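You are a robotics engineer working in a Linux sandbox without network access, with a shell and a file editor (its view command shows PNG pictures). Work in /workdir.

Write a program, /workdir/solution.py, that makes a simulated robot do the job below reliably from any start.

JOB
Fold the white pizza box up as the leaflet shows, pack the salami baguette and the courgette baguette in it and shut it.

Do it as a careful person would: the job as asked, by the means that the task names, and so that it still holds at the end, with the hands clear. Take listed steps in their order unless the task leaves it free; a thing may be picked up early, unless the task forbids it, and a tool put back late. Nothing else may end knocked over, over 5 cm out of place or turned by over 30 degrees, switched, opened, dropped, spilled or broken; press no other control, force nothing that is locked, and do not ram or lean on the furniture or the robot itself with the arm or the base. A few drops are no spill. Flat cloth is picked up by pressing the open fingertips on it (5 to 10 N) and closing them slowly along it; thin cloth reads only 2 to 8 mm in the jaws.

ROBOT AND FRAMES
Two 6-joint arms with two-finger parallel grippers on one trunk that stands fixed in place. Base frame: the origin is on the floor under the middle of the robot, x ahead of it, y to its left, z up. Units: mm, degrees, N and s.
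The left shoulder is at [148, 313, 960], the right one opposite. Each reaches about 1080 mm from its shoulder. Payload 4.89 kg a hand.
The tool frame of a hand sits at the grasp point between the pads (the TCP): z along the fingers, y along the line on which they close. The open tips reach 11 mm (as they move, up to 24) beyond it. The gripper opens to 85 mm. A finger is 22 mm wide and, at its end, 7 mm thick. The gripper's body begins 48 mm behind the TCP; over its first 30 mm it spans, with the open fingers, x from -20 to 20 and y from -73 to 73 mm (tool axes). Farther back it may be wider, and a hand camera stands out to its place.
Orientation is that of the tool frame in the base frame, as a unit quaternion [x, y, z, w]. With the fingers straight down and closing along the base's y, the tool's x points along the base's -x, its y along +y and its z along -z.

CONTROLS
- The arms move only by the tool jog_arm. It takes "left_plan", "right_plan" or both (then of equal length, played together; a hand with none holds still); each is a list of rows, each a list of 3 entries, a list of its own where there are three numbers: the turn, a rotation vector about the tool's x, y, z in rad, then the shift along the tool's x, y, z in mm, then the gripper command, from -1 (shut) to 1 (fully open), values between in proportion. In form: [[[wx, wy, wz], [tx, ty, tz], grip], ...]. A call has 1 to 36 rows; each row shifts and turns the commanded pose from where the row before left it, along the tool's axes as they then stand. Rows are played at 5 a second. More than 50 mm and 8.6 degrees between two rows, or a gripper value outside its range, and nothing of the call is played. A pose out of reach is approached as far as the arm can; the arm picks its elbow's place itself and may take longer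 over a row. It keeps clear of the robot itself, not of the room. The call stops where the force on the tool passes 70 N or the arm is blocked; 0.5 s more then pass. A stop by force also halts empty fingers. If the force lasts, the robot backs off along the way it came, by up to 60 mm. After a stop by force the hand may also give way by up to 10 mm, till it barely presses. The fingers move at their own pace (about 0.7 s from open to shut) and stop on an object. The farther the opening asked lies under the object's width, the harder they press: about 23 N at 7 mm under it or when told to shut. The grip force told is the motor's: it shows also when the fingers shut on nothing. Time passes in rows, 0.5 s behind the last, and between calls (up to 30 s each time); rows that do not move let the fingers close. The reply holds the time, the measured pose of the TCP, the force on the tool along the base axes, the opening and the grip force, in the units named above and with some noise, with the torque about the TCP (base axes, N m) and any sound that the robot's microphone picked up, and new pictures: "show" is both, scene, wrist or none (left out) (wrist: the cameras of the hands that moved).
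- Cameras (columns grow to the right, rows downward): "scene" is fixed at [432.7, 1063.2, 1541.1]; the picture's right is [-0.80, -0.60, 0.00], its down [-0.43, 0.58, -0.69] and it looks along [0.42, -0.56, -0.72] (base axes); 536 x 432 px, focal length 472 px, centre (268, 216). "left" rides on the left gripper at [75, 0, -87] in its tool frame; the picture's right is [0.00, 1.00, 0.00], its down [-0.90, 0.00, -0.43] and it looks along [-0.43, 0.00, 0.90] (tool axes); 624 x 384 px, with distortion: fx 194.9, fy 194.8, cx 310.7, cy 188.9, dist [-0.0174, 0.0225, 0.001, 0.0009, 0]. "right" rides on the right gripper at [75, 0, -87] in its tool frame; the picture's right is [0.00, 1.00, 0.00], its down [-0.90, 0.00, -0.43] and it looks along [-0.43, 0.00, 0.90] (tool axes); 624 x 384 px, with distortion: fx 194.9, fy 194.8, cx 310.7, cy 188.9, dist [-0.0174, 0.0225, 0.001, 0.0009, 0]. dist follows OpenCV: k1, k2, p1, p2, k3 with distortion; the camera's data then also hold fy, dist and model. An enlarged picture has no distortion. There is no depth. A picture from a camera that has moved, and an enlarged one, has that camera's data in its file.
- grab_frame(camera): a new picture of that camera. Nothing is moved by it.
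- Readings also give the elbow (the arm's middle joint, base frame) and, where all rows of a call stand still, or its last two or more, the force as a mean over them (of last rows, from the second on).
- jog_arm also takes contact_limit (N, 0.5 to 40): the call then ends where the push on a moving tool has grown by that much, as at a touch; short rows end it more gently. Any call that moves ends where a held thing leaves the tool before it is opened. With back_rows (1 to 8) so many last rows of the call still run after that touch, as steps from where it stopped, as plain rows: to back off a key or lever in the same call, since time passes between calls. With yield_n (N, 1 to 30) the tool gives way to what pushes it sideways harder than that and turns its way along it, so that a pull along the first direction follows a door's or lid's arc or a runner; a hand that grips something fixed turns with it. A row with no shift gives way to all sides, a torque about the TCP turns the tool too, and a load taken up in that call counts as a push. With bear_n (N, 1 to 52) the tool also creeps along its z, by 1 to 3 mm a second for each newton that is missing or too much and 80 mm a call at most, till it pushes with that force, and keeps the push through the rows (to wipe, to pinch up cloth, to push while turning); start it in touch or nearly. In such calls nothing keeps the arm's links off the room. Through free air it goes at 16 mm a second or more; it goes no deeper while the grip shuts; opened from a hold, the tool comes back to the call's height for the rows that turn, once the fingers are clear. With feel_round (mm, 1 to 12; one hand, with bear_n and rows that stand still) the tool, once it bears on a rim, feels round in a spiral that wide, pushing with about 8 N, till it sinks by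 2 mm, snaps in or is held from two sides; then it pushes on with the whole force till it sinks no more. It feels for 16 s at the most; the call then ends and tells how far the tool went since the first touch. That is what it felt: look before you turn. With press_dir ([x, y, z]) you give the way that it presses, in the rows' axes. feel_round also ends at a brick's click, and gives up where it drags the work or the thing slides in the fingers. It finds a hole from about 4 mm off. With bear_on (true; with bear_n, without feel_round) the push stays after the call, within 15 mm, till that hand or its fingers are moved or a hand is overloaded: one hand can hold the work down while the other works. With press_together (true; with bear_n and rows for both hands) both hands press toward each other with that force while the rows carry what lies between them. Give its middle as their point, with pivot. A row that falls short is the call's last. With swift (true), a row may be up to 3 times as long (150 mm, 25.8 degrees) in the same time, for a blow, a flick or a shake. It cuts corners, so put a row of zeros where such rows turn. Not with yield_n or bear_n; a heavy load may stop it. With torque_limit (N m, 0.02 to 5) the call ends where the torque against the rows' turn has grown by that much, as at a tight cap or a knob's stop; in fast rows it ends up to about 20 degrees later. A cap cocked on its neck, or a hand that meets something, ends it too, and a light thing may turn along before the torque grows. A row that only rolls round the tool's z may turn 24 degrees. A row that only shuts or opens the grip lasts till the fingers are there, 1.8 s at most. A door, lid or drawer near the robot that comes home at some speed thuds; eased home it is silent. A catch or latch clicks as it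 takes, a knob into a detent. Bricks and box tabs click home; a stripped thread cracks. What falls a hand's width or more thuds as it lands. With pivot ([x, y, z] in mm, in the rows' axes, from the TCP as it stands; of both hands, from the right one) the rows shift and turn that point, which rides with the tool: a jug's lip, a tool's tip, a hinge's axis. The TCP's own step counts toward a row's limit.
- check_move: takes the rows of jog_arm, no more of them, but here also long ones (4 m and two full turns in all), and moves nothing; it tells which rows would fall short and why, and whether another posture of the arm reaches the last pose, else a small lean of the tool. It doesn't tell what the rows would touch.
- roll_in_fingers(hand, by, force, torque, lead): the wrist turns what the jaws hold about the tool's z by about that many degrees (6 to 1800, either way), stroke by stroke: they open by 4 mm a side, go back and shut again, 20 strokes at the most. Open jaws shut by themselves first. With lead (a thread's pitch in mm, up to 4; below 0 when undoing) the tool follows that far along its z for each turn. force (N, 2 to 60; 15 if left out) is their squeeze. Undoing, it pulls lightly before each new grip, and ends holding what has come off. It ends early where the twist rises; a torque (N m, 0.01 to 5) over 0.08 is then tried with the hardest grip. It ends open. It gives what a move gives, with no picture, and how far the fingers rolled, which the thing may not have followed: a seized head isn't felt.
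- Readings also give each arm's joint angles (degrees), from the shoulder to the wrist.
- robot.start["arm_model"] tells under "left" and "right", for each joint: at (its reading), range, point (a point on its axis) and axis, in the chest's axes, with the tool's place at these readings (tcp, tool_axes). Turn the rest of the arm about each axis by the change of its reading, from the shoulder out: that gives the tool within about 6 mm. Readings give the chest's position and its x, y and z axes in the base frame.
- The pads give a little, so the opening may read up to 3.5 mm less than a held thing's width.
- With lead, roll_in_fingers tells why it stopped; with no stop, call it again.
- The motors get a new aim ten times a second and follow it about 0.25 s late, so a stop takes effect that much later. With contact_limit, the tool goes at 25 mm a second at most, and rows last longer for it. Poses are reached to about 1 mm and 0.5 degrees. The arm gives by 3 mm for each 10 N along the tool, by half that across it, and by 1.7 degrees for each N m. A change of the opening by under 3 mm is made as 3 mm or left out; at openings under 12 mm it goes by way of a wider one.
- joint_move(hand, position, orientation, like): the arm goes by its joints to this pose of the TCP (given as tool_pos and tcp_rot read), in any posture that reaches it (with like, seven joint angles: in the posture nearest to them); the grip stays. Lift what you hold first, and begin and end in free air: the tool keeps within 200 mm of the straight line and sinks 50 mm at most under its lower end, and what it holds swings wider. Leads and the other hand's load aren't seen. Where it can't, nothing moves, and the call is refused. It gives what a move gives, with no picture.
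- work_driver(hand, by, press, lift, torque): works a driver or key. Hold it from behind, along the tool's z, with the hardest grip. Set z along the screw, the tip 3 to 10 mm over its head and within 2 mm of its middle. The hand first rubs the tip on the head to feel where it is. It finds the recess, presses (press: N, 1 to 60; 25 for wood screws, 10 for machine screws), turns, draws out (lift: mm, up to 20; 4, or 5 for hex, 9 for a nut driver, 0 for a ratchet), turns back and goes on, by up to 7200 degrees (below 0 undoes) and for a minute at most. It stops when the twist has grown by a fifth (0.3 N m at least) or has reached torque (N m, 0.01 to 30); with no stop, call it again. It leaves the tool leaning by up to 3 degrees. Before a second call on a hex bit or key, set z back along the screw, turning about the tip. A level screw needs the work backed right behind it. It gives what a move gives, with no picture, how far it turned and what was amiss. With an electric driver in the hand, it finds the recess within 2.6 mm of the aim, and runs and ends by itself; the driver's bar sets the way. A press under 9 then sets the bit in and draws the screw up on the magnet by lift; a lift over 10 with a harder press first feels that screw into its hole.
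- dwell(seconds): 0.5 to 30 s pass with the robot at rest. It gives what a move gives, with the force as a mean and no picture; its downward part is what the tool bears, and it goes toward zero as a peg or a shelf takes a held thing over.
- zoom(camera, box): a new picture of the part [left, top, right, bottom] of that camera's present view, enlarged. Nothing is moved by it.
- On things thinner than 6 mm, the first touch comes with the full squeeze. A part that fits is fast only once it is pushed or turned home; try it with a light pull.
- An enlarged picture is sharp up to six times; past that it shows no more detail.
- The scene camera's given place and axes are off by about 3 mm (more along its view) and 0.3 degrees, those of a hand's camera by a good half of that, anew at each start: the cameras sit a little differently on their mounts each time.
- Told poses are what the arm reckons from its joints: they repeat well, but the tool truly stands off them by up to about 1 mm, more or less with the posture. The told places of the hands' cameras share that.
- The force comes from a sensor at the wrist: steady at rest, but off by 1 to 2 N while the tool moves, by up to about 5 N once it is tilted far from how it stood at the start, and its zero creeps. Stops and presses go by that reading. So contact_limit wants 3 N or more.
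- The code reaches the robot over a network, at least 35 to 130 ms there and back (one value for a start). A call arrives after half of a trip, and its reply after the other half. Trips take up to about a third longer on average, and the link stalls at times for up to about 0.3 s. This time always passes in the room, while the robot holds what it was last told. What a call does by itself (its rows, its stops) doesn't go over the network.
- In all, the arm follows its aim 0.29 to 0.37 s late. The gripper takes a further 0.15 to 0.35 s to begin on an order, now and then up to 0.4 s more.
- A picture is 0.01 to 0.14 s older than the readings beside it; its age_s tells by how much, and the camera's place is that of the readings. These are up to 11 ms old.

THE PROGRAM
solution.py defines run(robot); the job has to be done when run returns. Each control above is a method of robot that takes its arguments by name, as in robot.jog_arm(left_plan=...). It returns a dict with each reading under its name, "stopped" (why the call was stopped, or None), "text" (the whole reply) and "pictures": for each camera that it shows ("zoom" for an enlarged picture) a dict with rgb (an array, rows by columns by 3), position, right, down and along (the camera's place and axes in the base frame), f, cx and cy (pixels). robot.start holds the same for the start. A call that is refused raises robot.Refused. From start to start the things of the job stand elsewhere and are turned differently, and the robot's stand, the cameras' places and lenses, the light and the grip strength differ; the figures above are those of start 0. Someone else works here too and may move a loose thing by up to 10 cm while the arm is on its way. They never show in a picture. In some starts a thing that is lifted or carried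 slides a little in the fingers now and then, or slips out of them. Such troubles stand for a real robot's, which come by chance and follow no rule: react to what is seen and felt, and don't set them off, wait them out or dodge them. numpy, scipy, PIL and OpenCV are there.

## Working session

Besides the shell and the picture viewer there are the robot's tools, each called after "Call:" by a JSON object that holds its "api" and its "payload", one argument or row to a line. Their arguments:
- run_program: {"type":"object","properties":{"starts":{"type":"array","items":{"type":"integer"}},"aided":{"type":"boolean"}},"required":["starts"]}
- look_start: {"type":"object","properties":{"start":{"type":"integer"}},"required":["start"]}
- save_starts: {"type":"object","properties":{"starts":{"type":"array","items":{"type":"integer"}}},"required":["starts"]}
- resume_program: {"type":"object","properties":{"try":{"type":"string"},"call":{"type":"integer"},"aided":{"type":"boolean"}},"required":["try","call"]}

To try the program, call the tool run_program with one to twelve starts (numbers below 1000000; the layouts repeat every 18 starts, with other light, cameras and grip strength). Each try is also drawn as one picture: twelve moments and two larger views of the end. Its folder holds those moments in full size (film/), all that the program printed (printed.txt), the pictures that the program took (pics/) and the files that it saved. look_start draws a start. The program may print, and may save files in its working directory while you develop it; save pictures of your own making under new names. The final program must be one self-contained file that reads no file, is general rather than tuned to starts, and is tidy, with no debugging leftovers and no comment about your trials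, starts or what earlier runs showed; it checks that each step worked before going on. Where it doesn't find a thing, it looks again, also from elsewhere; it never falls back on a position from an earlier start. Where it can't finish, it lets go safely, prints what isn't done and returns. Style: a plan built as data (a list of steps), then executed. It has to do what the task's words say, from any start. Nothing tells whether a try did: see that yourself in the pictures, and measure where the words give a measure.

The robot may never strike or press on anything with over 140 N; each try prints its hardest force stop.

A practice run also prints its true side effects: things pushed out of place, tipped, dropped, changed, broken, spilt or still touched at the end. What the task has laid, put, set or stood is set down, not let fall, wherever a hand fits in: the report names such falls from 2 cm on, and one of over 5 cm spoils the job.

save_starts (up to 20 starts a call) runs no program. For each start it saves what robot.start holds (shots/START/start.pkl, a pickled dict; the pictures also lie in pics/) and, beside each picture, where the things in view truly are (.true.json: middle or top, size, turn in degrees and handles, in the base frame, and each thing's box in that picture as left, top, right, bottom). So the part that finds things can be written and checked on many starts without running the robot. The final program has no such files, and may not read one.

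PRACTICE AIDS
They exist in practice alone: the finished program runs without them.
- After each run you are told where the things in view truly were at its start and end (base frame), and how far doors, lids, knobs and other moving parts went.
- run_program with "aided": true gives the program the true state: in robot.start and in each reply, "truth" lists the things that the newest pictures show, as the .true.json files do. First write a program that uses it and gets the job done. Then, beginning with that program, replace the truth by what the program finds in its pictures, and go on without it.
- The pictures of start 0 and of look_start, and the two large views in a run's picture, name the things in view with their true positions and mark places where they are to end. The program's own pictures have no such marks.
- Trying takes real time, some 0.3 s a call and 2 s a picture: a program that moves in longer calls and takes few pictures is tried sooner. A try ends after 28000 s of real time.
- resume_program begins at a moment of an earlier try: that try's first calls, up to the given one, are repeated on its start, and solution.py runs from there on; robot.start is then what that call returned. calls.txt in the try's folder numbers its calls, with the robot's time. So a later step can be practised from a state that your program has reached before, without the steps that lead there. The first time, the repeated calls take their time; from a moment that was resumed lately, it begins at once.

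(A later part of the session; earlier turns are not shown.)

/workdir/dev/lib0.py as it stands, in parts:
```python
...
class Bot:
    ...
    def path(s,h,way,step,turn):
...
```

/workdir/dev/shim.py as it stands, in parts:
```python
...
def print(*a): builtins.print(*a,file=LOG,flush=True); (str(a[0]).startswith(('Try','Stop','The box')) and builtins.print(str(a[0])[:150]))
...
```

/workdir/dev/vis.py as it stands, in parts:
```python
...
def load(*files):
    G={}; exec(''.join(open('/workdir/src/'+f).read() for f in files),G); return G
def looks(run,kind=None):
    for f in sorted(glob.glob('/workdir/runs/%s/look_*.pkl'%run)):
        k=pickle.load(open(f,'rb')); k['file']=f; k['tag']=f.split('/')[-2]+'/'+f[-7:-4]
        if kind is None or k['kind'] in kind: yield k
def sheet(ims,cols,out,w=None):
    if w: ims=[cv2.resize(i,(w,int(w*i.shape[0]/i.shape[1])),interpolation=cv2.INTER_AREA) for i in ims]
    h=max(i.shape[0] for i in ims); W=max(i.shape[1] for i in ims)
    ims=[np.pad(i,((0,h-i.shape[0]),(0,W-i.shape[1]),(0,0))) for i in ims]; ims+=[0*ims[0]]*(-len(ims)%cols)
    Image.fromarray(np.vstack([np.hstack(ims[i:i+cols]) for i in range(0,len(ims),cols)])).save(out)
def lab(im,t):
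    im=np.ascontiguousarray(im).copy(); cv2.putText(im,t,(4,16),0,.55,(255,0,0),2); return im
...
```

```bash
cd /workdir; cat src/d_job.py
```

```text
# ---------------------------------------------------------------- moving and holding the box

# Where the box lies for each part of the work: its distance from the table's edge, its y and its turn.
# What is gripped by its faces has to overhang the table, and what is pressed on has to lie on it.
# The second row is the change that keeps it in reach, for every 50 mm that the table stands beyond x = 600.
STATIONS = {
    "walls": ((65, 525, -30), (-20, 0, 0)),
    "lid": ((85, 460, 18), (-25, -12, 5)),
    "wings": ((118, 460, 0), (-5, 0, 0)),
    "filling": ((118, 460, 0), (-18, -10, 12)),
}
BOARD_REACH = (95, 70)  # how far round a baguette its board may reach, with a margin


def clear_y(job, places):
    """The least y at which the box is clear of the baguettes' board in all these places."""
    rim = np.vstack([apply(job.box.at((x, 0, yaw)).frame(name), EDGES[name].points)
                     for x, _, yaw in places for name in EDGES])
    boards = [np.linalg.inv(food.frame) for food in job.served]
    for y in max(place[1] for place in places) + np.arange(0, 100, 4):
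        if not any(np.all(np.abs(apply(board, rim + y * Y)[:, :2]) < BOARD_REACH, axis=1).any() for board in boards):
            break
    return y


def station(job, name):
    x, y, yaw = np.array([1, np.clip((job.edge - 600) / 50, 0, 1.3)]) @ STATIONS[name]
    return np.array([job.edge + x, clear_y(job, [(job.edge + x, y, yaw)]), yaw])


def lies_at(job, name):
    return np.all(np.abs(job.box.place - station(job, name)) < (12, 30, 5))


def slide(job, hand, goal, lift=0.0, pace=8):
    """Move the box, round the board, with a hand that has hold of it."""
    start = job.box.place
    lane = clear_y(job, np.linspace(start, goal, 7))
    keys = [start, goal]
    if lane > max(start[1], goal[1]):
        keys[1:1] = [np.array([x, lane, yaw]) for x, _, yaw in keys]
    counts = [int(np.abs((b - a) / (pace, pace, 2)).max()) + 1 for a, b in zip(keys, keys[1:])]
    hold = np.linalg.inv(job.box.base) @ hand.aim
    job.box = job.box.at(goal)
    hand.move([(raised(job.box.at(k).base @ hold, lift), None) for k in [start, *ramp(keys, counts)]]
              + [(job.box.base @ hold, None), STILL])


def pin_floor(job):
    """Press two fingertips of the left hand on the box's floor, which also tells the table's height."""
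    hand, width = job.left, 50
    spot = job.box.base @ placed(DOWN, (15, 20, CARD - 0.5), (0, 0, tip(width)))
    hand.reach(raised(spot, 10), width)
    if not hand.move([(raised(spot, -12), None, 1)], touch=4):
        raise Trouble("the left hand felt no box under it")
    height = hand.pose[2, 3] - spot[2, 3]
    job.box = Box(*job.box.place, job.box.z + height, job.box.angles)
    hand.move([(raised(spot, height - 6), None, 2), STILL])


def side_crease(box, name):
    return box.crease(name, -50)


def overhang(job):
    return job.edge - side_crease(job.box, "near").frame[0, 3]


def drag_blank(job):
    """Pull the flat blank under two fingertips until its near side overhangs the table."""
    x, y, yaw = job.box.place + (1.06 * (overhang(job) - 10), 0, 0)
    pin_floor(job)
    slide(job, job.left, np.array([x, clear_y(job, [(x, max(y, 530), yaw)]), yaw]), pace=4)
    job.left.rise(60)


def carry(job, name):
    """Move the box to a station by its near side."""
    job.free_right()
    hand, grasp = job.left, job.box.crease("near").pinch(job.box["near"], 24)
    hand.reach(backed(grasp, 45), 26)
    hand.move([(grasp, None, 8)])
    hand.grip(SHUT)
    hand.expect(1.5, 6, "side")
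    slide(job, hand, station(job, name), lift=1)
    hand.let_go(24)


def vise(job):
    """The right hand grips the flat inner wall where it overhangs the table."""
    if job.hold != "vise":
        job.free_right()
        hand, grasp = job.right, job.box.base @ placed(rot(X, 90) @ DOWN, (-20, -168, CARD / 2), (0, 0, tip(CARD)))
        hand.travel(raised(backed(grasp, 100), 100), backed(grasp, 70), width=40)
        hand.move([(grasp, None, 15)])
        job.hold = "vise"
        hand.grip(SHUT)
        hand.expect(1.5, 6, "inner wall")


def clamp(job):
    """The right hand grips the near side of the tray."""
    if job.hold != "clamp":
        job.free_right()
        hand = job.right
        grasp = placed(dipped(job.box, 45), apply(job.box.base, (-91.5, -47, 32)), (0, 0, tip(CARD)))
        hand.travel(raised(backed(grasp, 60), 80), raised(grasp, 35), width=30)
        hand.move([(grasp, None, 10)])
        job.hold = "clamp"
        hand.grip(SHUT)
        hand.expect(1.5, 8, "side wall")


def dipped(box, dip):
    """The right hand pointing at the front wall, dipping by an angle."""
    return box.base[:3, :3] @ rot(X, 90 - dip) @ rot(Z, 90) @ DOWN


def on_wall_top(box, along, inset, dip):
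    """The shut right fingers with their lower edge on top of the front wall, inset from its crease."""
    return placed(dipped(box, dip), apply(box.base, (along, inset - 96.5, WALL_TOP - 1)), (11, 0, tip(SHUT)))


# ---------------------------------------------------------------- folding

def sweep(hand, pose_at, keys, counts, width=None, **options):
    """Move through the poses that a function gives from key to key."""
    return hand.move([(pose_at(*np.atleast_1d(k)), width) for k in ramp(keys, counts)], **options)


def overbend(hand, pose_at, start, peak, seconds):
    """Bend a gripped panel to a peak, hold it there, and ease it back to where it will rest."""
    rest = SET * peak
    sweep(hand, pose_at, [start, peak], [int(abs(peak - start) / 4) + 1])
    hand.wait(seconds)
    sweep(hand, pose_at, [peak, rest], [int((peak - rest) / 5) + 1])
    return rest


def take(hand, crease, angle, slope, radius):
    """Slide the jaws at a slope over a panel's free edge, and grip the panel at that slope."""
    overlap = crease.length - radius
    spread = overlap * sind(slope - angle) / cosd(slope - angle)
    width = max(spread + 14, 26)
    under = (crease.point(angle, crease.length, -1) - overlap * np.array([cosd(slope), 0, sind(slope)])
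             + (width - spread - 6) / 2 * np.array([sind(slope), 0, -cosd(slope)]))
    astride, grasp = crease.jaws(slope, width, under, finger=1), crease.pinch(slope, radius)
    hand.reach(backed(astride, overlap + 10), width, above=25)
    hand.move([(astride, None, 10), STILL, (backed(grasp, tip(width) - tip(CARD)), None, 5), (grasp, SHUT)])
    hand.grip(SHUT)
    hand.expect(1.5, 6, "card")


def fold_side(job, name):
    hand, angle, radius, crease = job.left, job.box[name], 22, side_crease(job.box, name)
    slope = max(angle, 40 if name == "near" else 54)
    if name == "far" and angle < 35:
        vise(job)
        flat, tilt = job.right.aim, job.box.base @ about(np.array([-91.5, 0, 0]), Y, -10) @ np.linalg.inv(job.box.base)
        job.right.move([(tilt @ flat, None)], turn=2.5)
        take(hand, crease.moved(tilt), angle, max(angle, slope - 10), radius)
        job.right.move([(flat, 30)] + [STILL] * 3)
        job.hold = "open"
        hand.move([(crease.pinch(slope, radius), None, 8)])
    else:
        take(hand, crease, angle, slope, radius)
    rest = overbend(hand, lambda a: crease.pinch(a, radius), slope, 149, 15)
    hand.let_go(24)
    job.box = job.box.bent(**{name: rest})


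def fold_ear(job, name):
    vise(job)
    hand, panel = job.left, PANELS[name]
    side, end = np.sign(panel.hinge[0]), panel.out[1]
    hold = placed(axes(-end * Z, -side * X), (side * 119.5, end * 137.2, CARD / 2), (0, 0, tip(CARD)))

    def pinch(angle):
        return job.box.bent(**{name: angle}).frame(name) @ hold

    start = job.box[name]
    hand.reach(backed(pinch(start), 40), 26)
    hand.move([(pinch(start), None, 12)])
    hand.grip(SHUT)
    hand.expect(1.5, 6, "ear")
    rest = overbend(hand, pinch, start, 152, 10)
    hand.let_go(14, 50)
    job.box = job.box.bent(**{name: rest})


def crease_inner_wall(job):
    """Bend the inner wall's crease first, or the front wall would roll over at the other crease alone."""
    job.free_right()
    crease, angle = job.box.crease("inner", -10), job.box["inner"]
    slope = max(angle, 40)
    take(job.left, crease, angle, slope, 21)
    overbend(job.left, lambda a: crease.pinch(a, 21), slope, 90, 3)
    job.left.let_go(30)
    job.box = job.box.bent(inner=45)


def on_inner_wall(front, top, inner, radius):
    """A point in the middle of the inner wall's card, in the frame of the front wall's crease."""
    angles, lengths = np.cumsum([front, top, inner]), (PANELS["front"].length, PANELS["top"].length, radius)
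    return np.array([cosd(angles) @ lengths, 0, CARD / 2 + sind(angles) @ lengths])


def roll_front_wall(job):
    """The right hand pushes the front wall up, the left one squeezes the inner wall down over the ears,
    and the right one presses the tabs home."""
    left, right = job.left, job.right
    job.free_right()
    pin_floor(job)
    pushed, squeezed = job.box.crease("front", -55), job.box.crease("front", 35)

    def push(front, top, inner, dip, gap=0.0):
        top, inner, radius = (top, inner, 22) if job.box["top"] + job.box["inner"] < 85 else (0, 0, -17)
        angle = front + top + inner
        outward = np.array([sind(angle), 0, -cosd(angle)])
        point = apply(pushed.frame, on_inner_wall(front, top, inner, radius) + (5.5 + gap) * outward)
        return placed(dipped(job.box, dip), point, (7 * np.clip(-4 * cosd(angle - dip), -1, 1), 0, tip(SHUT) - 4))

    def squeeze(angle):
        top = np.interp(angle, (235, 260, 270), (13, 50, 60))
        point = on_inner_wall(90, top, angle - 90 - top, 33) + CARD / 2 * np.array([sind(angle), 0, -cosd(angle)])
        slope = np.interp(angle, (180, 225), (78, 90))
        width = np.interp(angle, (180, 205), (8, 0)) + (CARD / 2 - point[0]) / sind(slope)
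        return squeezed.jaws(slope, width, point, finger=-1), width

    keys = [(0, 0, 48, 0), (25, 6, 60, 0), (55, 8, 68, 0), (93, 10, 76, 15), (94, 13, 82, 26)]
    keys = [k for k in [keys[0], *ramp(keys, (8, 8, 10, 4))] if k[0] > min(job.box["front"], 90) - 10]
    start = push(*keys[0], gap=8)
    right.travel(raised(backed(start, 80), 80), backed(start, 40), width=SHUT)
    job.hold = "thumb"
    right.move([(start, None, 15)])
    right.move([(push(*k), None) for k in keys[1:]])
    left.rise(100)
    astride = squeezed.jaws(78, 48, (-34, 0, 59), finger=-1)
    left.travel(raised(astride, 40), width=48)
    left.move([(astride, None, 10), (raised(astride, -5), None, 3), STILL])
    right.move([(backed(raised(right.aim, 20), 20), None, 5)])
    left.move([squeeze(a) for a in np.linspace(186, 270, 25)[1:]])
    left.settle()
    left.expect(5, 13, "rolled wall")
    job.box = job.box.bent(front=90, top=90, inner=90)
    lacking = job.edge + 25 - apply(job.box.base, (-50, -93, 0))[0]
    slide(job, left, job.box.place + (*job.box.base[:2, 0] * lacking / job.box.base[0, 0], 0))
    touch = on_wall_top(job.box, -50, 7.5, 26)
    right.move([(raised(touch, 15), None, 10), (raised(touch, 6), None, 5)])
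    right.sounds, unloaded = "", right.wait(1)
    for depth in range(6, 46, 3):
        right.move([(raised(touch, -depth), None, 2), STILL], give=50)
        if np.linalg.norm(right.wait(0.5) - unloaded) > (38 if "click" in right.sounds else 55):
            break
    right.wait(5)
    job.clicked = "click" in right.sounds
    right.move([(raised(touch, 15), None, 4)])
    job.free_right()
    left.let_go(30)


def catch(hand, crease_at, radius, slope, heights, swing=0):
    """Push the lid down with one fingertip on a panel of it, then shut the other finger under that panel."""
    low = crease_at(heights[1])
    width = (low.length + 8 - radius) / sind(slope)
    pinned = low.jaws(slope, width, low.point(0, radius, 1), -1, swing)

    def pin(angle):
        return pose(p=apply(crease_at(angle).frame, low.point(0, radius, 1))
                    - apply(low.frame, low.point(0, radius, 1))) @ pinned

    hand.reach(raised(pin(heights[0]), 10), width, above=25)
    sweep(hand, pin, [heights[0] + 1, heights[1]], [8])
    hand.move([(low.jaws(slope, 2 * width / 3, low.point(slope / 3, radius, 1), -1, swing), SHUT),
               (low.jaws(slope, CARD, low.point(slope, radius, 1), -1, swing), SHUT)])
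    hand.grip(SHUT)
    hand.expect(1.5, 6, "card")


def raise_lid(job):
    """Stand the back wall and the lid up by the near wing, which works their creases in."""
    clamp(job)
    hand, box, slope, radius, swing = job.left, job.box, 40, 17, 25

    def wing(back, lid=0):
        return box.bent(back=back, lid=lid).crease("near wing", -5)

    def pinch(back, lid):
        return wing(back, lid).pinch(slope, radius, swing)

    catch(hand, wing, radius, slope, (box["back"] + 10, 0.7), swing)
    sweep(hand, pinch, [(0.7, 0), (20, 10), (88, 10)], (6, 18))
    hand.wait(2)
    sweep(hand, pinch, [(88, 10), (40, 0)], [10])
    hand.let_go(30)
    job.box = box.bent(back=32)


def fold_lid_panel(job, name, along, radius, slope, low, high, peak):
    """Fold a wing or the flap, with the lid pushed down to low degrees for the grip and at high for the bend."""
    clamp(job)
    hand, box = job.left, job.box

    def crease_at(back):
        return box.bent(back=back, lid=0).crease(name, along)

    def pinch(angle):
        return crease_at(np.interp(angle, (slope, 95), (low, high))).pinch(angle, radius)

    if box[name] < 35:
        catch(hand, crease_at, radius, slope, (box["back"] + box["lid"] + 5, low))
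        start = slope
    else:
        start = max(box[name], slope)
        crease = box.crease(name, along)
        take(hand, crease, box[name], start, radius)
        hand.move([(pinch(start), None, 8)], turn=3)
    rest = overbend(hand, pinch, start, peak, 6)
    hand.move([(crease_at(max(high, 20)).pinch(rest, radius), None, 10)], turn=3)
    hand.let_go(20)
    job.box = box.bent(**{name: rest})


def squeeze_wing(job, name):
    """One fingertip pins the lid to the table, the other squeezes a wing over, farther than a grip can bend it."""
    job.free_right()
    hand, box = job.left, job.box
    lifted, peak, press = box["back"] + box["lid"] + 4, 165, 7

    def fork(back, angle, radius, depth):
        crease = box.bent(back=back, lid=0).crease(name)
        pin = np.array([-48, 0, CARD + 2])
        way = crease.point(angle, radius, -1) - pin
        width = np.linalg.norm(way)
        return crease.jaws(90 + np.degrees(np.arcsin(way[2] / width)), width, pin - depth * Z, finger=-1), width

    def through(keys, counts):
        hand.move([fork(*k) for k in ramp(keys, counts)] + [STILL])

    astride, width = fork(lifted, 45, 38, -25)
    hand.reach(astride, width, above=50)
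    through([(lifted, 45, 38, -25), (lifted, 45, 38, 0), (0, 45, 38, 0), (0, 45, 38, press)], (3, 8, 3))
    through([(0, 45, 38, press), (0, 90, 30, press), (0, peak, 30, press)], (12, 22))
    hand.wait(10)
    through([(0, peak, 30, press), (0, peak, 30, 0), (0, 75, 30, 0), (lifted, 75, 30, 0)], (2, 14, 6))
    hand.rise(50)
    job.box = box.bent(**{name: 96})


# ---------------------------------------------------------------- packing and shutting

def pick(job, name):
    """Take a baguette gently by its sides. Returns the turn of the hand against the box."""
    hand, wide = job.left, 72
    food = job.find_food(name)
    for _ in range(3):
        turn = wrap(food.yaw - job.box.yaw, 180)
        above = placed(rot(Z, job.box.yaw + turn) @ DOWN, apply(food.frame, (0, 0, FOOD[2] + 20)), (0, 0, tip(wide)))
        hand.reach(above, wide, above=60)
        aimed, food = food, job.glance_at_food(name)
        if np.hypot(food.x - aimed.x, food.y - aimed.y) < 5 and abs(wrap(food.yaw - aimed.yaw, 180)) < 8:
            break
    else:
        raise Trouble("it does not lie still")
    hand.move([(raised(above, -12), None, 6)])
    if not hand.move([(raised(above, -FOOD[2] - 40), None, 1)], touch=3.5):
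        raise Trouble("the left hand felt nothing under it")
    if hand.pose[2, 3] - tip(wide) > job.box.z + FOOD[2] - 3:
        raise Trouble("a finger came down on top of something")
    hand.move([(raised(hand.aim, tip(FOOD[1]) - tip(wide) + 4), None, 3), (None, FOOD[1] + 6), STILL, STILL])
    hand.grip(FOOD[1] - 2)
    job.carrying = True
    return turn


def pack(job, name):
    def check_hold():
        hand.wait(0.5)
        if hand.squeeze < 1:
            job.carrying = False
            raise Trouble("it is not in the fingers")

    job.free_right()
    hand, box = job.left, job.box
    side = -next(iter(job.packed.values()), -1)
    turn = pick(job, name)
    check_hold()
    goal = box.base @ placed(rot(Z, np.copysign(90, turn)) @ DOWN, (40 * side, 0, CARD + 3), (0, 0, tip(FOOD[1])))
    height = box.z + WALL_TOP + 18 + tip(FOOD[1])
    hand.rise(height - hand.aim[2, 3])
    check_hold()
    hand.travel(raised(goal, height - goal[2, 3]), pace=20)
    job.food[name] = Food(*goal[:2, 3], box.yaw + 90, box.z + CARD)
    check_hold()
    if hand.move([(raised(goal, 12), None, 3)], touch=4):
        raise Trouble("it does not go in")
    hand.move([(goal, None, 3), STILL])
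    hand.grip(FOOD[1] + 8)
    job.carrying = False
    hand.rise(80)


def shut_lid(job):
    """The left hand brings the lid over and steers its flap in behind the front wall; the right holds the tray."""
    left, right, box = job.left, job.right, job.box
    across, span = 20, 58

    def hook(back, lid, reach, tilt, width):
        """One finger behind the lid, which reaches that far past its end."""
        frame, R = box.bent(back=back, lid=lid).frame("lid"), box.base[:3, :3] @ rot(X, -tilt) @ DOWN
        if back + lid < 90:
            return placed(R, apply(frame, (across, 329.5, 0)), (0, width / 2, tip(width) - reach)), width
        return placed(R, apply(frame, (across, 329.5 - reach, 0)), (0, width / 2, tip(width))), width

    def lift(back, lid):
        return hook(back, lid, 16, np.clip(90 - back - lid, 0, 45), 70)

    def fork(lid, flap):
        """One fingertip on the lid and the other on the flap."""
        shape = box.bent(back=88, lid=lid, flap=flap)
        upper, lower = apply(shape.frame("lid"), (across, 328 - span, 0)), apply(shape.frame("flap"), (across, 350, 0))
        width = np.linalg.norm(upper - lower)
        way = (upper - lower) / width
        return placed(axes(way, np.cross(way, box.base[:3, 0])), (upper + lower) / 2, (0, 0, tip(width))), width

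    def tilt_of(M):
        return np.degrees(np.arcsin(-box.base[:3, 1] @ M[:3, 2]))

    def follow(way, **options):
        if left.move(way + [STILL], touch=14, **options):
            raise Trouble("the lid jams")

    job.free_right()
    low = min(8, box["back"] + box["lid"] - 2)
    under = lift(low, 0)[0]
    left.travel(box.base @ pose(DOWN, (across, 300, 290)), width=70)
    left.reach(backed(under, 40), 70, above=50)
    touch = on_wall_top(box, -83, 2.5, 32)
    right.travel(raised(backed(touch, 60), 80), raised(touch, 15), width=SHUT)
    job.hold = "thumb"
    right.move([(raised(touch, 5), None, 5), (raised(touch, -10), None, 3)])
    left.move([(under, None, 10)] + [lift(*k) for k in ramp([(low, 0), (60, 10), (88, 10)], (16, 8))])
    flap = box["flap"] - 6
    gripping, guiding = fork(62, flap), fork(83, 118)
    keys = [(10, 16, 0, 70), (22, 30, 35, 85), (35, span, 42, 85), (60, span, 25, 85), (62, span, tilt_of(gripping[0]), 85)]
    left.move([hook(88, *k) for k in ramp(keys, (8, 8, 8, 4))] + [gripping, STILL, STILL], turn=4)
    follow([fork(*k) for k in ramp([(62, flap), (64, 78), (72, 118), (83, 118)], (5, 14, 10))])
    keys = [(83, span, tilt_of(guiding[0]), guiding[1]), (83, span, 5, 85), (92, span, 3, 85)]
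    left.move([hook(88, *k) for k in ramp(keys[:2], [6])] + [STILL] * 2)
    right.move([(raised(touch, 8), None, 5)])
    job.free_right()
    follow([hook(88, *k) for k in ramp(keys[1:], [6])])
    left.move([(raised(left.aim, -5), None, 2), STILL, STILL, (raised(left.aim, 10), None, 3)])
    left.rise(60)
    job.box = box.bent(back=88, lid=93, flap=87)
```

```bash
cd /workdir; cat src/e_plan.py; cat dev/shim.py; cat dev/resume.py
```

```text
# ---------------------------------------------------------------- the plan

Step = namedtuple("Step", "what done station do args")


def rests(name, low, high):
    return lambda job: low <= job.box[name] <= high


def side_overhangs(job):
    return -4 < overhang(job) < 30


def wall_locked(job):
    return job.clicked and job.box["front"] > 80


def packed(name):
    return lambda job: name in job.packed


def lid_shut(job):
    return job.box["back"] + job.box["lid"] > 172


PLAN = [
    Step("bring the blank to the table's edge", side_overhangs, None, drag_blank, ()),
    Step("fold the near side up", rests("near", 85, 95), None, fold_side, ("near",)),
    Step("fold the far side up", rests("far", 85, 95), "walls", fold_side, ("far",)),
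    *[Step(f"fold the {ear} in", rests(ear, 87, 99), "walls", fold_ear, (ear,))
      for ear in ("far front ear", "far back ear", "near back ear", "near front ear")],
    Step("crease the inner wall", rests("inner", 35, 100), "walls", crease_inner_wall, ()),
    Step("fold the front wall up and roll it over into its slots", wall_locked, "walls", roll_front_wall, ()),
    Step("raise the back wall and the lid", rests("back", 15, 60), "lid", raise_lid, ()),
    Step("fold the near wing", rests("near wing", 55, 110), "lid", fold_lid_panel, ("near wing", 0, 15, 45, 15, 25, 127)),
    Step("fold the far wing", rests("far wing", 55, 110), "lid", fold_lid_panel, ("far wing", 15, 13, 55, 12, 25, 127)),
    Step("fold the flap", rests("flap", 58, 80), "lid", fold_lid_panel, ("flap", 0, 20, 50, 10, 4, 118)),
    Step("squeeze the near wing square", rests("near wing", 91, 110), "wings", squeeze_wing, ("near wing",)),
    Step("squeeze the far wing square", rests("far wing", 91, 110), "wings", squeeze_wing, ("far wing",)),
    Step("pack the salami baguette", packed(SALAMI), "filling", pack, (SALAMI,)),
    Step("pack the courgette baguette", packed(COURGETTE), "filling", pack, (COURGETTE,)),
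    Step("shut the lid", lid_shut, "filling", shut_lid, ()),
]
TRIES = 5


def carry_out(job, step):
    """Do a step at its station until its test is passed, looking again after every move."""
    for _ in range(TRIES):
        if step.done(job):
            return
        try:
            if step.station and not lies_at(job, step.station):
                carry(job, step.station)
            else:
                step.do(job, *step.args)
        except Trouble as trouble:
            print(f"Trying to {step.what}: {trouble}.")
            job.let_go()
        job.look()
    if not step.done(job):
        raise Trouble(f"could not {step.what}")


def run(robot):
    job, pending = Job(robot), list(PLAN)
    try:
        job.survey()
        while pending:
            carry_out(job, pending[0])
            pending.pop(0)
        print("The box is folded, packed and shut.")
    except (Trouble, robot.Refused) as trouble:
        print(f"Stopped: {trouble}. Not done: {'; '.join(step.what for step in pending)}.")
    job.let_go()

# ================= dev shim: truth-fed look, saves pictures with truth
import pickle, os
TN={'left side':'near','right side':'far','left front ear':'near front ear','left back ear':'near back ear','right front ear':'far front ear','right back ear':'far back ear','front wall':'front','wall top':'top','inner wall':'inner','back wall':'back','lid':'lid','lid flap':'flap','left lid wing':'near wing','right lid wing':'far wing'}
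FIX={}; TRUTH={}; LOG=open('log.txt','w'); FRESH=set(); CLOCK=[0]
def note(r):
    CLOCK[0]=r.get('clock',CLOCK[0])
    for t in r.get('truth',[]) or []:
        n=t['name'].replace('white pizza box ',''); TRUTH[n]=t; FRESH.add(n)
    return r
import builtins
def print(*a): builtins.print(*a,file=LOG,flush=True); (str(a[0]).startswith(('Try','Stop','The box')) and builtins.print(str(a[0])[:150]))
class Spy:
    def __init__(s,r): s._r=r; s.start=note(r.start); s.Refused=r.Refused; s.n=0
    def __getattr__(s,k):
        f=getattr(s._r,k)
        def g(**kw):
            r=note(f(**kw)); s.n+=1
            if r.get('stopped') and 'held thing' not in r['stopped']: print('   [%d] STOP'%s.n,r['stopped'][:70])
            if k=='dwell' and 46<r['left_grip_width']<52: print('   [%d] w'%s.n,r['left_grip_width'],r['left_gripper_force'],r['left_mean force'])
            if k=='dwell' and kw['seconds']==10 and r['left_grip_width']>12: print('   [%d] squeeze'%s.n,r['left_grip_width'],r['left_gripper_force'],r['left_mean force'],[TRUTH[n]['now'] for n in ('left lid wing','right lid wing') if n in TRUTH])
            for q in r:
                if 'reach' in q or q=='heard': print('   [%d]'%s.n,q,r[q])
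            return r
        return g
def true_box(z=740):
    t=TRUTH['white pizza box']; ds=[]
    for n,sg in (('left side',(0,1)),('right side',(0,-1)),('front wall',(-1,0)),('back wall',(1,0))):
        if n in FRESH:
            a=TRUTH[n]['axis']; ds.append(wrap(np.degrees(np.arctan2(a[1],a[0])-np.arctan2(sg[1],sg[0]))-t['yaw']))
    return Box(*t['centre'][:2],t['yaw']+(np.clip(np.mean(ds),-.5,.5) if ds else 0),z,{v:float(TRUTH[k]['now']) if k in TRUTH else FIX.get(v,0.) for k,v in TN.items()})
def true_food():
    return {n:Food(*TRUTH[n]['centre'][:2],TRUTH[n]['yaw'],TRUTH[n]['foot_top_z'][0]) for n in (SALAMI,COURGETTE) if n in TRUTH}
def brief(b): return '(%.1f %.1f %.1f z%.1f) '%(b.x,b.y,b.yaw,b.z)+' '.join('%s=%.0f'%(''.join(w[0] for w in n.split()) if ' ' in n else n,a) for n,a in b.angles.items() if abs(a)>1.5)
def save(job,kind,pic):
    b=true_box(); pb=job.box
    d=dict(kind=kind,pic=dict(pic),truth=dict(TRUTH),fresh=set(FRESH),box=(b.x,b.y,b.yaw,b.z,b.angles),prior=None if pb is None else (pb.x,pb.y,pb.yaw,pb.z,pb.angles),hold=job.hold,right=job.right.pose,left=job.left.pose,clock=CLOCK[0])
    pickle.dump(d,open('look_%03d.pkl'%job.robot.n,'wb'))
def t_look(job):
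    b=job.box; FRESH.clear()
    pic=job.view(b.middle,b.yaw,420); save(job,'box',pic)
    job.box=true_box(b.z); job.box.angles.update({v:b[v] for k,v in TN.items() if k not in FRESH}); 
    for n,f in true_food().items(): job.note_food(n,f)
    print('[%d] t=%.0f'%(job.robot.n,CLOCK[0]),brief(job.box),'tilt',TRUTH['white pizza box']['tilt'])
def t_survey(job):
    note(job.robot.grab_frame(camera='scene'))
    job.right.travel(RIGHT_REST)
    job.left.travel(pose(DOWN,(760,480,1073)),width=85); job.left.wait(.5)
    save(job,'wide',job.robot.grab_frame(camera='left')['pictures']['left'])
    job.box=b=true_box(); job.edge=EDGE(job); job.food.update(true_food()); job.served=list(job.food.values())
    for t in (-90,90): save(job,'calib',job.view(apply(b.base,(0,0,0)),b.yaw+t,420))
    job.look()
def t_food(job,name):
    f=job.food.get(name); p=(800,160,752) if f is None else (f.x,f.y,f.z); FRESH.clear()
    pic=job.view(p,0,270); save(job,'food',pic); job.food.update(true_food()); return job.food[name]
def EDGE(job): return 650 if np.hypot(job.box.x-835,job.box.y-558)<3 else 595
def t_glance(job,name):
    FRESH.clear(); save(job,'glance',job.robot.zoom(camera='left',box=[130,20,494,300])['pictures']['zoom']); job.food.update(true_food()); return job.food[name]
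Job.look,Job.survey,Job.find_food,Job.glance_at_food=t_look,t_survey,t_food,t_glance
_run=run
def run(robot): _run(Spy(robot))

# ---- resume helper
def resume_at(first,edge=595,clicked=False,hold=None,z=739.9,last=None,angles={}):
    global PLAN
    k=[i for i,s in enumerate(PLAN) if first in s.what][0]
    e=None if last is None else [i for i,s in enumerate(PLAN) if last in s.what][0]+1
    PLAN=PLAN[k:e]
    def survey(job):
        note(job.robot.grab_frame(camera='scene'))
        job.box=true_box(z); FIX.update(angles); job.edge=edge; job.clicked=clicked; job.hold=hold
        if hold in ('vise','clamp'): job.right.opening=SHUT
        job.food.update(true_food()); job.look()
    Job.survey=survey
SHOTS=[]
def shot(job,cam,box,tag):
    from PIL import Image
    im=job.robot.zoom(camera=cam,box=[int(v) for v in box])['pictures']['zoom']['rgb']
    im=cv2.resize(im,(400,int(400*im.shape[0]/im.shape[1])),interpolation=cv2.INTER_AREA)
    im=np.ascontiguousarray(np.pad(im[:320],((0,max(0,320-len(im))),(0,0),(0,0))))
    cv2.putText(im,tag,(4,14),0,.5,(255,0,0),1); SHOTS.append(im)
    ims=SHOTS+[0*im]*(-len(SHOTS)%4)
    Image.fromarray(np.vstack([np.hstack(ims[i:i+4]) for i in range(0,len(ims),4)])).save('shots.png')
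def trace(when,chunk=3,cam='left',box=(160,40,464,280)):
    """log truth between chunks of the moves chosen by when(hand,way,options)"""
    plain=Hand.move
    def move(hand,way,**kw):
        if not when(hand,way,kw): return plain(hand,way,**kw)
        for i in range(0,len(way),chunk):
            r=plain(hand,way[i:i+chunk],**kw); F=hand.reply[hand.side+'_ft_force']
            shot(hand,cam,box,str(len(SHOTS))); b=true_box()
            print(len(SHOTS)-1,'wp',i+chunk,'F',F,'err',np.round(hand.pose[:3,3]-hand.aim[:3,3],1),'w',hand.width,'(%.0f %.0f %.1f)'%tuple(b.place),' '.join('%s=%.0f'%(n,b[n]) for n in ('near','far','top','back','lid','flap','near wing','far wing')))
            if r: return r
        return False
    Hand.move=move
```

```bash
cd /workdir; cat dev/vis.py; echo ------; cat dev/eval_box.py; echo -----; cat dev/calib_all.py; echo -----; cat dev/mock.py; ls runs | tail -30; ls shots | head -30; df -h . | tail -1
```

```text
import pickle,glob,numpy as np,cv2,sys,time
from PIL import Image
def load(*files):
    G={}; exec(''.join(open('/workdir/src/'+f).read() for f in files),G); return G
def looks(run,kind=None):
    for f in sorted(glob.glob('/workdir/runs/%s/look_*.pkl'%run)):
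        k=pickle.load(open(f,'rb')); k['file']=f; k['tag']=f.split('/')[-2]+'/'+f[-7:-4]
        if kind is None or k['kind'] in kind: yield k
def sheet(ims,cols,out,w=None):
    if w: ims=[cv2.resize(i,(w,int(w*i.shape[0]/i.shape[1])),interpolation=cv2.INTER_AREA) for i in ims]
    h=max(i.shape[0] for i in ims); W=max(i.shape[1] for i in ims)
    ims=[np.pad(i,((0,h-i.shape[0]),(0,W-i.shape[1]),(0,0))) for i in ims]; ims+=[0*ims[0]]*(-len(ims)%cols)
    Image.fromarray(np.vstack([np.hstack(ims[i:i+cols]) for i in range(0,len(ims),cols)])).save(out)
def lab(im,t):
    im=np.ascontiguousarray(im).copy(); cv2.putText(im,t,(4,16),0,.55,(255,0,0),2); return im
def proj(pic,P):
    d=np.asarray(P)-pic['position']; z=d@pic['along']
    return np.stack([pic['cx']+pic['f']*(d@pic['right'])/z,pic['cy']+pic['f']*(d@pic['down'])/z],-1)
def overlay(G,pic,box,s=3,color=(255,0,0),im=None,zs=(1.5,)):
    im=cv2.resize(pic['rgb'],None,fx=s,fy=s,interpolation=cv2.INTER_CUBIC) if im is None else im
    for n,e in G['EDGES'].items():
        for z in zs:
            for u,v in proj(pic,G['apply'](box.frame(n),e.points[::2]+(0,0,z))):
                cv2.circle(im,(int((u+.5)*s),int((v+.5)*s)),1,color,-1)
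    return im
def drawfit(G,pic,p,box,s=3):
    im=cv2.resize(pic['rgb'],None,fx=s,fy=s,interpolation=cv2.INTER_CUBIC)
    m=G['marks'](p,box,G['PANELS']); h=G['hidden'](p,box,m.points); e=G['evidence'](p,m)/(m.weight[:,0]+1e-9)
    for (u,v),hh,ee,w,kd in zip(m.pixels,h,e,m.weight[:,0],m.kind[:,0]):
        if w>.2 and not hh: cv2.circle(im,(int((u+.5)*s),int((v+.5)*s)),2,(255,0,0) if ee<.05 else (255,255,0) if ee<.35 else [(0,255,0),(0,255,255),(0,0,255)][int(kd)],-1)
    return im
def one(tag):
    r,n=tag.split('/'); k=pickle.load(open('/workdir/runs/%s/look_%s.pkl'%(r,n),'rb')); k['tag']=tag; return k
------
import sys; sys.path.insert(0,'/workdir/dev')
from vis import *
G=load('a_geo.py','c1_eye.py'); globals().update(G); np.set_printoptions(precision=1,suppress=True,linewidth=200)
MO=pickle.load(open('/workdir/dev/mounts.pkl','rb'))
TN={'left side':'near','right side':'far','left front ear':'near front ear','left back ear':'near back ear','right front ear':'far front ear','right back ear':'far back ear','front wall':'front','wall top':'top','inner wall':'inner','back wall':'back','lid':'lid','lid flap':'flap','left lid wing':'near wing','right lid wing':'far wing'}
def loose_for(pr):
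    l=branch('near')+branch('far')+['inner']
    if pr['front']>45: l=['back','flap','near wing','far wing'] if pr.yaw>-20 else ['front','top','inner']
    if pr['lid']>20: l=['back','lid']
    return l
mode=sys.argv[1]; E={}; LK=[]; t=time.time(); n=0
for r in sorted(glob.glob('/workdir/runs/'+sys.argv[2])):
    st=int(r.split('start')[1]); L=list(looks(r.split('/')[-1],('box',)))
    for i,k in enumerate(L):
        tb=Box(*k['box']); pr=Box(*k['prior']); lo=loose_for(pr if mode!='prev' else tb)
        if mode=='next':
            if i+1==len(L): continue
            pr=Box(*tb.place,tb.z,L[i+1]['prior'][4]); lo=loose_for(pr)
        if mode=='prev':
            if i==0: continue
            pr=Box(*tb.place,tb.z,L[i-1]['prior'][4])
        p=Picture(k['pic'],MO[st])
        if mode=='moved': pr=pr.nudged(60,-50,15)
        if tb['lid']>20 and mode=='pred': pr=pr.bent(back=88,lid=93); lo=['back','lid']
        b=find_box(p,pr,lo)
        if b is None: print(k['tag'],'NOT FOUND'); continue
        n+=1; e=dict(zip(('x','y','yaw'),b.place-tb.place)); e.update({v:b[v]-tb[v] for q,v in TN.items() if q in k['fresh'] and v in lo})
        lk=likeness(p,b); LK.append(lk)
        for a,v in e.items(): E.setdefault(a+('' if a in 'x y yaw' else ' up' if tb[a]>35 else ' flat'),[]).append(v)
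        bad={a:'%.0f>%.0f'%(tb.angles.get(a,0),tb.angles.get(a,0)+v) for a,v in e.items() if abs(v)>{'x':3,'y':3,'yaw':1.2,'back':4}.get(a,4 if tb.angles.get(a,0)>35 else 12)}
        if bad or lk<.4: print(k['tag'],'%.2f'%lk,bad)
for a,v in sorted(E.items()): print('%-20s n=%3d med %.1f  p5..95 %.1f %.1f'%(a,len(v),np.median(v),*np.percentile(v,[5,95])))
print('like',np.round(np.percentile(LK,[0,5,50,100]),2).tolist(),'%.2f s'%((time.time()-t)/n))
-----
import sys; sys.path.insert(0,'/workdir/dev')
from vis import *
G=load('a_geo.py','c1_eye.py'); globals().update(G); np.set_printoptions(precision=1,suppress=True,linewidth=200)
MO={}
for r in sorted(glob.glob('/workdir/runs/04[1567]_start*')):
    L=list(looks(r.split('/')[-1],('calib','box')))[:3]; st=int(r.split('start')[1])
    if L[0]['kind']!='calib' or st in MO: continue
    P=[Picture(k['pic'],np.zeros(3)) for k in L]; tb=Box(*L[2]['box'])
    B=[fit_box(p,silhouette_place(p,Box(700,500,0,740),45),(),('x','y','yaw','z')) for p in P]
    true=np.array([*(B[0].place+B[1].place)[:2]/2,740]); MO[st]=m=P[2].camera@(true-B[2].base[:3,3])
    C=[fit_box(Picture(k['pic'],m),Box(*b.place,740),()) for k,b in zip(L,B)]
    print(st,'mount',m,'err',C[2].place-tb.place,C[0].place-C[2].place,'dz',B[0].z-B[2].z)
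pickle.dump(MO,open('/workdir/dev/mounts.pkl','wb'))
-----
"""kinematic dry run of the plan: reach, link heights, arm gap"""
import sys,io,contextlib
K={}; exec(open('/workdir/dev/kin.py').read(),K)
import numpy as np
from scipy.spatial.transform import Rotation
def load():
    G={}
    src=''.join(open('/workdir/src/'+f).read() for f in ('a_geo.py','b_hand.py','c2_state.py','d_job.py','e_plan.py'))
    exec(src,G); return G
class Robot:
    class Refused(Exception): pass
    def __init__(s):
        s.arm={'left':K['L'],'right':K['R']}; s.q={h:a.at.copy() for h,a in s.arm.items()}
        s.M={h:a.M.copy() for h,a in s.arm.items()}; s.w={'left':85,'right':85}; s.log=[]; s.start=s.reply(); s.n=0
    def reply(s,**k):
        r={'stopped':None,'heard':'click, click'}
        for h in s.arm:
            r[h+'_tool_pos']=s.M[h][:3,3].tolist(); r[h+'_tcp_rot']=Rotation.from_matrix(s.M[h][:3,:3]).as_quat()
            r[h+'_grip_width']=max(s.w[h],5.5) if s.w[h]>50 or s.w[h]<40 else 49.2; r[h+'_gripper_force']=2.5; r[h+'_mean force']=[0,0,0]
        return {**r,**k}
    def dwell(s,seconds): return s.reply()
    def zoom(s,**k): return {'pictures':{'zoom':None}}
    def jog_arm(s,left_plan=None,right_plan=None,contact_limit=None):
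        h='left' if left_plan else 'right'; o='right' if left_plan else 'left'; s.n+=1
        other=K['caps'](s.arm[o],s.q[o])
        for i,(w,t,g) in enumerate(left_plan or right_plan):
            assert np.linalg.norm(w)<np.radians(8.6) and np.linalg.norm(t)<50
            D=np.eye(4); D[:3,:3]=Rotation.from_rotvec(w).as_matrix(); D[:3,3]=t
            s.M[h]=s.M[h]@D; s.w[h]=(g+1)*42.5
            s.q[h],e=s.arm[h].ik(s.M[h],s.q[h],it=25)
            c=K['caps'](s.arm[h],s.q[h])
            low=min([p[2]-r-740 for n,a,b,r in c[1:] for p in np.linspace(a,b,6) if p[0]+.7*r>s.edge]+[999])
            gap=K['gap'](c[1:],other[1:])[0] if i%3==0 else 999
            s.log.append((h,s.n,e,s.q[h].copy(),low,max(max(a[0],b[0])+r for n,a,b,r in c[1:]),gap))
            if contact_limit==3.5 and s.M[h][2,3]<768 or contact_limit==4 and i==10 and abs(s.w[h]-50)<.01: return s.reply(stopped='stopped in row 11 (left hand): force')
        return s.reply()
def dry(G,edge,place,food,quiet=False):
    r=Robot(); r.edge=edge; job=G['Job'](r); job.edge=edge; job.box=G['Box'](*place,740)
    job.food={n:G['Food'](*f,752) for n,f in zip((G['SALAMI'],G['COURGETTE']),food)}
    def look():
        job.view(job.box.middle,job.box.yaw,420)
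    def food_look(name):
        f=job.food[name]; job.view((f.x,f.y,f.z),0,270); return f
    job.look=look; job.find_food=food_look; job.glance_at_food=lambda n:job.food[n]; job.served=list(job.food.values()); job.right.travel(G['RIGHT_REST']); look()
    def rep(tag):
        for h in ('left','right'):
            L=[l for l in r.log if l[0]==h]
            if not L: continue
            Q=np.array([l[3] for l in L]); w=min(L,key=lambda l:abs(l[3][2]))
            print('%-28s %-5s err %4.1f elbow %3d..%3d J5 %4d..%4d J6 %4d..%4d low %4d xmax %4d gap %3d'%(tag[:28],h,max(l[2] for l in L),abs(w[3][2]),Q[:,2].max(),Q[:,4].min(),Q[:,4].max(),Q[:,5].min(),Q[:,5].max(),min(l[4] for l in L),max(l[5] for l in L),min(l[6] for l in L)))
        r.log.clear()
    rep('look')
    for st in G['PLAN']:
        if st.station and not G['lies_at'](job,st.station): G['carry'](job,st.station); look(); rep('carry %s'%np.round(job.box.place))
        with contextlib.redirect_stdout(io.StringIO()): st.do(job,*st.args)
        if st.do is G['pack']: job.note_food(st.args[0],job.food[st.args[0]])
        if st.do is G['fold_lid_panel']: job.box=job.box.bent(back={'near wing':22,'far wing':20,'flap':10}[st.args[0]])
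        look(); rep(st.what)
if __name__=='__main__':
    G=load(); print(K['L'].rng.tolist())
    if sys.argv[1]=='17': dry(G,650,(835,558,18),[(811,115,-26),(859,194,-34)])
    elif sys.argv[1]=='11': dry(G,595,(732,605,-10),[(817,235,158),(776,153,150)])
    elif sys.argv[1]=='13': dry(G,592,(853,483,-3),[(819,124,58),(746,179,50)])
    else: dry(G,595,(741,462,-20),[(900,203,154),(853,123,146)])
027_start15
028_start15
029_start15
030_start15
031_start15
032_start15
033_start15
034_start15
035_start15
036_start15
037_start15
038_start15
039_start15
040_start0
041_start0
042_start0
043_start0
044_start0
045_start17
045_start7
045_start8
046_start11
046_start13
046_start16
046_start17
046_start2
046_start3
047_start11
047_start13
047_start3
0
1
10
11
12
13
14
15
16
17
2
3
4
5
6
7
8
9
/dev/vda        252G  1.8G   80G   3% /
```

```bash
cd /workdir; (time python3 dev/eval_box.py pred '04[567]_start*') 2>&1 | tail -50
```

```text
045_start7/201 0.44 {'top': '93>85', 'inner': '86>129'}
045_start8/203 0.44 {'top': '93>88', 'inner': '86>92'}
046_start11/216 0.38 {'top': '93>88'}
046_start13/240 0.59 {'top': '93>87', 'inner': '86>92'}
046_start17/202 0.55 {'top': '93>88', 'inner': '86>92'}
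046_start2/203 0.50 {'top': '93>89'}
046_start2/397 0.69 {'back': '48>57', 'lid': '45>34'}
046_start3/204 0.43 {'top': '93>89', 'inner': '86>91'}
047_start11/246 0.59 {'near wing': '21>6'}
047_start3/203 0.45 {'top': '93>88', 'inner': '86>92'}
back flat            n=128 med -0.9  p5..95 -1.9 0.2
back up              n=  8 med 0.0  p5..95 -0.1 5.8
far back ear flat    n= 76 med -0.5  p5..95 -1.8 0.7
far back ear up      n= 44 med -1.6  p5..95 -2.7 -0.5
far flat             n= 54 med 0.5  p5..95 -0.3 1.5
far front ear flat   n= 56 med -0.3  p5..95 -0.8 0.2
far front ear up     n= 55 med 1.2  p5..95 0.2 1.8
far up               n= 66 med -0.5  p5..95 -0.8 -0.2
far wing flat        n= 13 med 2.2  p5..95 0.4 4.0
far wing up          n= 75 med -0.7  p5..95 -1.5 -0.2
flap flat            n=  4 med 1.8  p5..95 -0.6 2.4
flap up              n= 61 med -0.6  p5..95 -1.4 -0.1
front up             n=  3 med 0.7  p5..95 0.5 1.3
inner flat           n= 55 med 0.8  p5..95 -0.4 1.5
inner up             n=  8 med 5.7  p5..95 -0.0 29.7
lid up               n=  8 med -0.2  p5..95 -7.5 -0.0
near back ear flat   n= 87 med 0.2  p5..95 -1.3 0.6
near back ear up     n= 33 med -2.0  p5..95 -3.7 -0.6
near flat            n= 30 med 1.0  p5..95 0.2 2.4
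near front ear flat  n= 57 med 0.1  p5..95 -0.3 0.6
near front ear up    n= 22 med 1.3  p5..95 0.5 1.6
near up              n= 90 med -0.2  p5..95 -0.6 -0.0
near wing flat       n= 17 med 1.2  p5..95 -11.9 2.4
near wing up         n=104 med 0.0  p5..95 -0.4 0.4
top up               n= 11 med -4.9  p5..95 -7.0 -1.2
x                    n=267 med 0.1  p5..95 -0.9 1.0
y                    n=267 med -0.4  p5..95 -1.1 1.2
yaw                  n=267 med -0.0  p5..95 -0.3 0.2
like [0.38, 0.54, 0.74, 0.89] 2.04 s

real	9m4.117s
user	9m5.125s
sys	0m27.079s
```

```bash
cd /workdir; python3 - <<'E'
import pickle,json,glob
d=pickle.load(open('shots/3/start.pkl','rb'))
print(d.keys()); print(d['pictures'].keys()); print({k:(v if k!='rgb' else v.shape) for k,v in d['pictures']['scene'].items()})
print({k:(v if k!='rgb' else v.shape) for k,v in d['pictures']['left'].items()})
for s in range(18):
    d=pickle.load(open('shots/%d/start.pkl'%s,'rb'))
    T={}
    for f in glob.glob('shots/%d/**/*.true.json'%s,recursive=True):
        j=json.load(open(f)); j=j if isinstance(j,list) else j.get('things',j)
        for t in j: T[t['name']]=t
    print(s,d['left_tool_pos'],d['right_tool_pos'],[ (n[:8],[round(v) for v in T[n]['centre'][:2]],round(T[n]['yaw'])) for n in T if n in('white pizza box','salami baguette','courgette baguette') or 'board' in n])
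print(list(T))
E
```

```text
dict_keys(['stopped', 'text', 'clock', 'left_tool_pos', 'left_tcp_rot', 'left_ft_force', 'left_torque', 'left_grip_width', 'left_gripper_force', 'left_joint angles', 'left_elbow', 'right_tool_pos', 'right_tcp_rot', 'right_ft_force', 'right_torque', 'right_grip_width', 'right_gripper_force', 'right_joint angles', 'right_elbow', 'chest position', 'chest axes', 'pictures', 'arm_model'])
dict_keys(['scene', 'right', 'left'])
{'position': array([ 399. , 1139.9, 1412.8]), 'right': array([-0.9013, -0.4333,  0.    ]), 'down': array([-0.2788,  0.5799, -0.7655]), 'along': array([ 0.3317, -0.6899, -0.6434]), 'f': 443.9, 'cx': 268.0, 'cy': 216.0, 'age_s': 0.116, 'rgb': (432, 536, 3)}
{'position': array([ 485.6,  511.7, 1162.2]), 'right': array([ 1.2e-03,  1.0e+00, -5.0e-04]), 'down': array([ 0.9023, -0.001 ,  0.4311]), 'along': array([ 0.4311, -0.001 , -0.9023]), 'f': 194.9, 'cx': 310.7, 'cy': 188.9, 'fy': 194.8, 'dist': array([-0.0174,  0.0225,  0.001 ,  0.0009,  0.    ]), 'model': 'radial', 'age_s': 0.02, 'rgb': (384, 624, 3)}
0 [506.5, 612.5, 1025.7] [558.2, -48.0, 1070.8] [('white pi', [843, 476], 8), ('salami b', [715, 178], -161), ('courgett', [738, 88], -169), ('serving ', [727, 134], -166)]
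1 [424.2, 464.6, 1047.1] [442.5, -456.4, 1078.7] [('white pi', [748, 511], -21), ('salami b', [810, 183], -133), ('courgett', [871, 114], -141)]
2 [495.0, 427.3, 1025.4] [560.8, 11.0, 1020.7] [('white pi', [761, 485], -28), ('salami b', [758, 124], -46), ('courgett', [829, 182], -54), ('serving ', [793, 152], -51)]
3 [561.0, 512.8, 1074.8] [559.8, 23.0, 981.5] [('white pi', [795, 499], 18), ('salami b', [748, 189], 172), ('courgett', [728, 99], 164), ('serving ', [738, 145], 167)]
4 [475.8, 618.7, 1031.1] [559.8, 17.2, 1047.2] [('white pi', [746, 513], -9), ('salami b', [791, 159], -55), ('courgett', [871, 205], -63), ('serving ', [830, 181], -60)]
5 [461.6, 439.7, 983.8] [560.7, -2.7, 1016.8] [('white pi', [738, 522], -17), ('salami b', [792, 232], 171), ('courgett', [770, 143], 163), ('serving ', [781, 188], 166)]
6 [460.9, 531.3, 1004.4] [560.1, 23.4, 1014.5] [('white pi', [780, 561], 12), ('salami b', [808, 129], 37), ('courgett', [760, 207], 29), ('serving ', [784, 167], 32)]
7 [453.4, 637.9, 1042.0] [559.6, 32.1, 987.8] [('white pi', [758, 537], 14), ('salami b', [823, 193], 89), ('courgett', [732, 203], 81), ('serving ', [778, 198], 84)]
8 [460.4, 475.0, 1038.8] [613.7, -27.8, 998.0] [('white pi', [741, 462], -20), ('salami b', [900, 203], 154), ('courgett', [853, 123], 146), ('serving ', [877, 164], 149)]
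9 [484.1, 566.3, 1010.0] [558.9, 40.6, 1042.1] [('white pi', [799, 465], -9), ('salami b', [809, 173], 95), ('courgett', [717, 172], 87), ('serving ', [764, 172], 90)]
10 [417.1, 484.7, 1049.3] [600.7, 21.2, 976.9] [('white pi', [744, 472], -7), ('salami b', [698, 122], -84), ('courgett', [790, 124], -92), ('serving ', [743, 123], -89)]
11 [429.8, 456.2, 1039.3] [560.1, 24.2, 992.6] [('white pi', [732, 605], -10), ('salami b', [817, 235], 158), ('courgett', [776, 153], 150), ('serving ', [797, 195], 153)]
12 [435.9, 415.9, 1046.7] [433.9, -477.7, 1011.7] [('white pi', [743, 522], 10), ('salami b', [876, 98], 36), ('courgett', [828, 177], 28)]
13 [459.2, 543.0, 1063.2] [634.0, -39.7, 998.8] [('white pi', [853, 483], -3), ('salami b', [819, 124], 58), ('courgett', [746, 179], 50), ('serving ', [783, 151], 53)]
14 [529.6, 439.1, 981.1] [560.2, 1.4, 1058.8] [('white pi', [796, 481], 2), ('salami b', [848, 166], 134), ('courgett', [777, 108], 126), ('serving ', [813, 138], 129)]
15 [517.3, 544.4, 1017.6] [437.7, -466.9, 1077.7] [('white pi', [757, 511], -10), ('salami b', [891, 214], 115), ('courgett', [804, 182], 107)]
16 [528.9, 586.6, 984.0] [559.7, 25.5, 1007.4] [('white pi', [784, 493], -9), ('salami b', [734, 135], -18), ('courgett', [771, 220], -26), ('serving ', [752, 177], -23)]
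17 [560.0, 512.9, 1027.1] [560.5, 12.5, 1003.5] [('white pi', [835, 558], 18), ('salami b', [811, 115], -26), ('courgett', [859, 194], -34), ('serving ', [834, 153], -31)]
['white pizza box', 'salami baguette', 'white pizza box inside', 'courgette baguette', 'white pizza box left side', 'white pizza box left back ear', 'red plug', 'white pizza box left front ear', 'white pizza box left lid wing', 'serving board', 'white pizza box back wall', 'yellow plug', 'white pizza box front wall', 'white pizza box wall top', 'white pizza box lid']
```

```bash
cd /workdir; python3 - <<'E'
import sys; sys.path.insert(0,'dev')
from vis import *
ims=[lab(pickle.load(open('shots/%d/start.pkl'%s,'rb'))['pictures']['left']['rgb'],str(s)) for s in range(18)]
sheet(ims,4,'/tmp/a.png',400)
for k in looks('047_start11',('food','glance','wide')): print(k['tag'],k['kind'],k['pic']['rgb'].shape,k['pic']['f'],k['pic']['position'])
E
```

```text
047_start11/005 wide (384, 624, 3) 194.9 [ 684.8  478.4 1159.5]
047_start11/355 food (382, 624, 3) 388.0 [ 754.4  241.3 1023.1]
047_start11/358 glance (382, 624, 3) 265.2 [747.7 262.7 896.8]
047_start11/379 food (382, 624, 3) 388.0 [ 730.5  156.6 1023.6]
047_start11/382 glance (382, 624, 3) 265.2 [710.6 190.4 897. ]
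```

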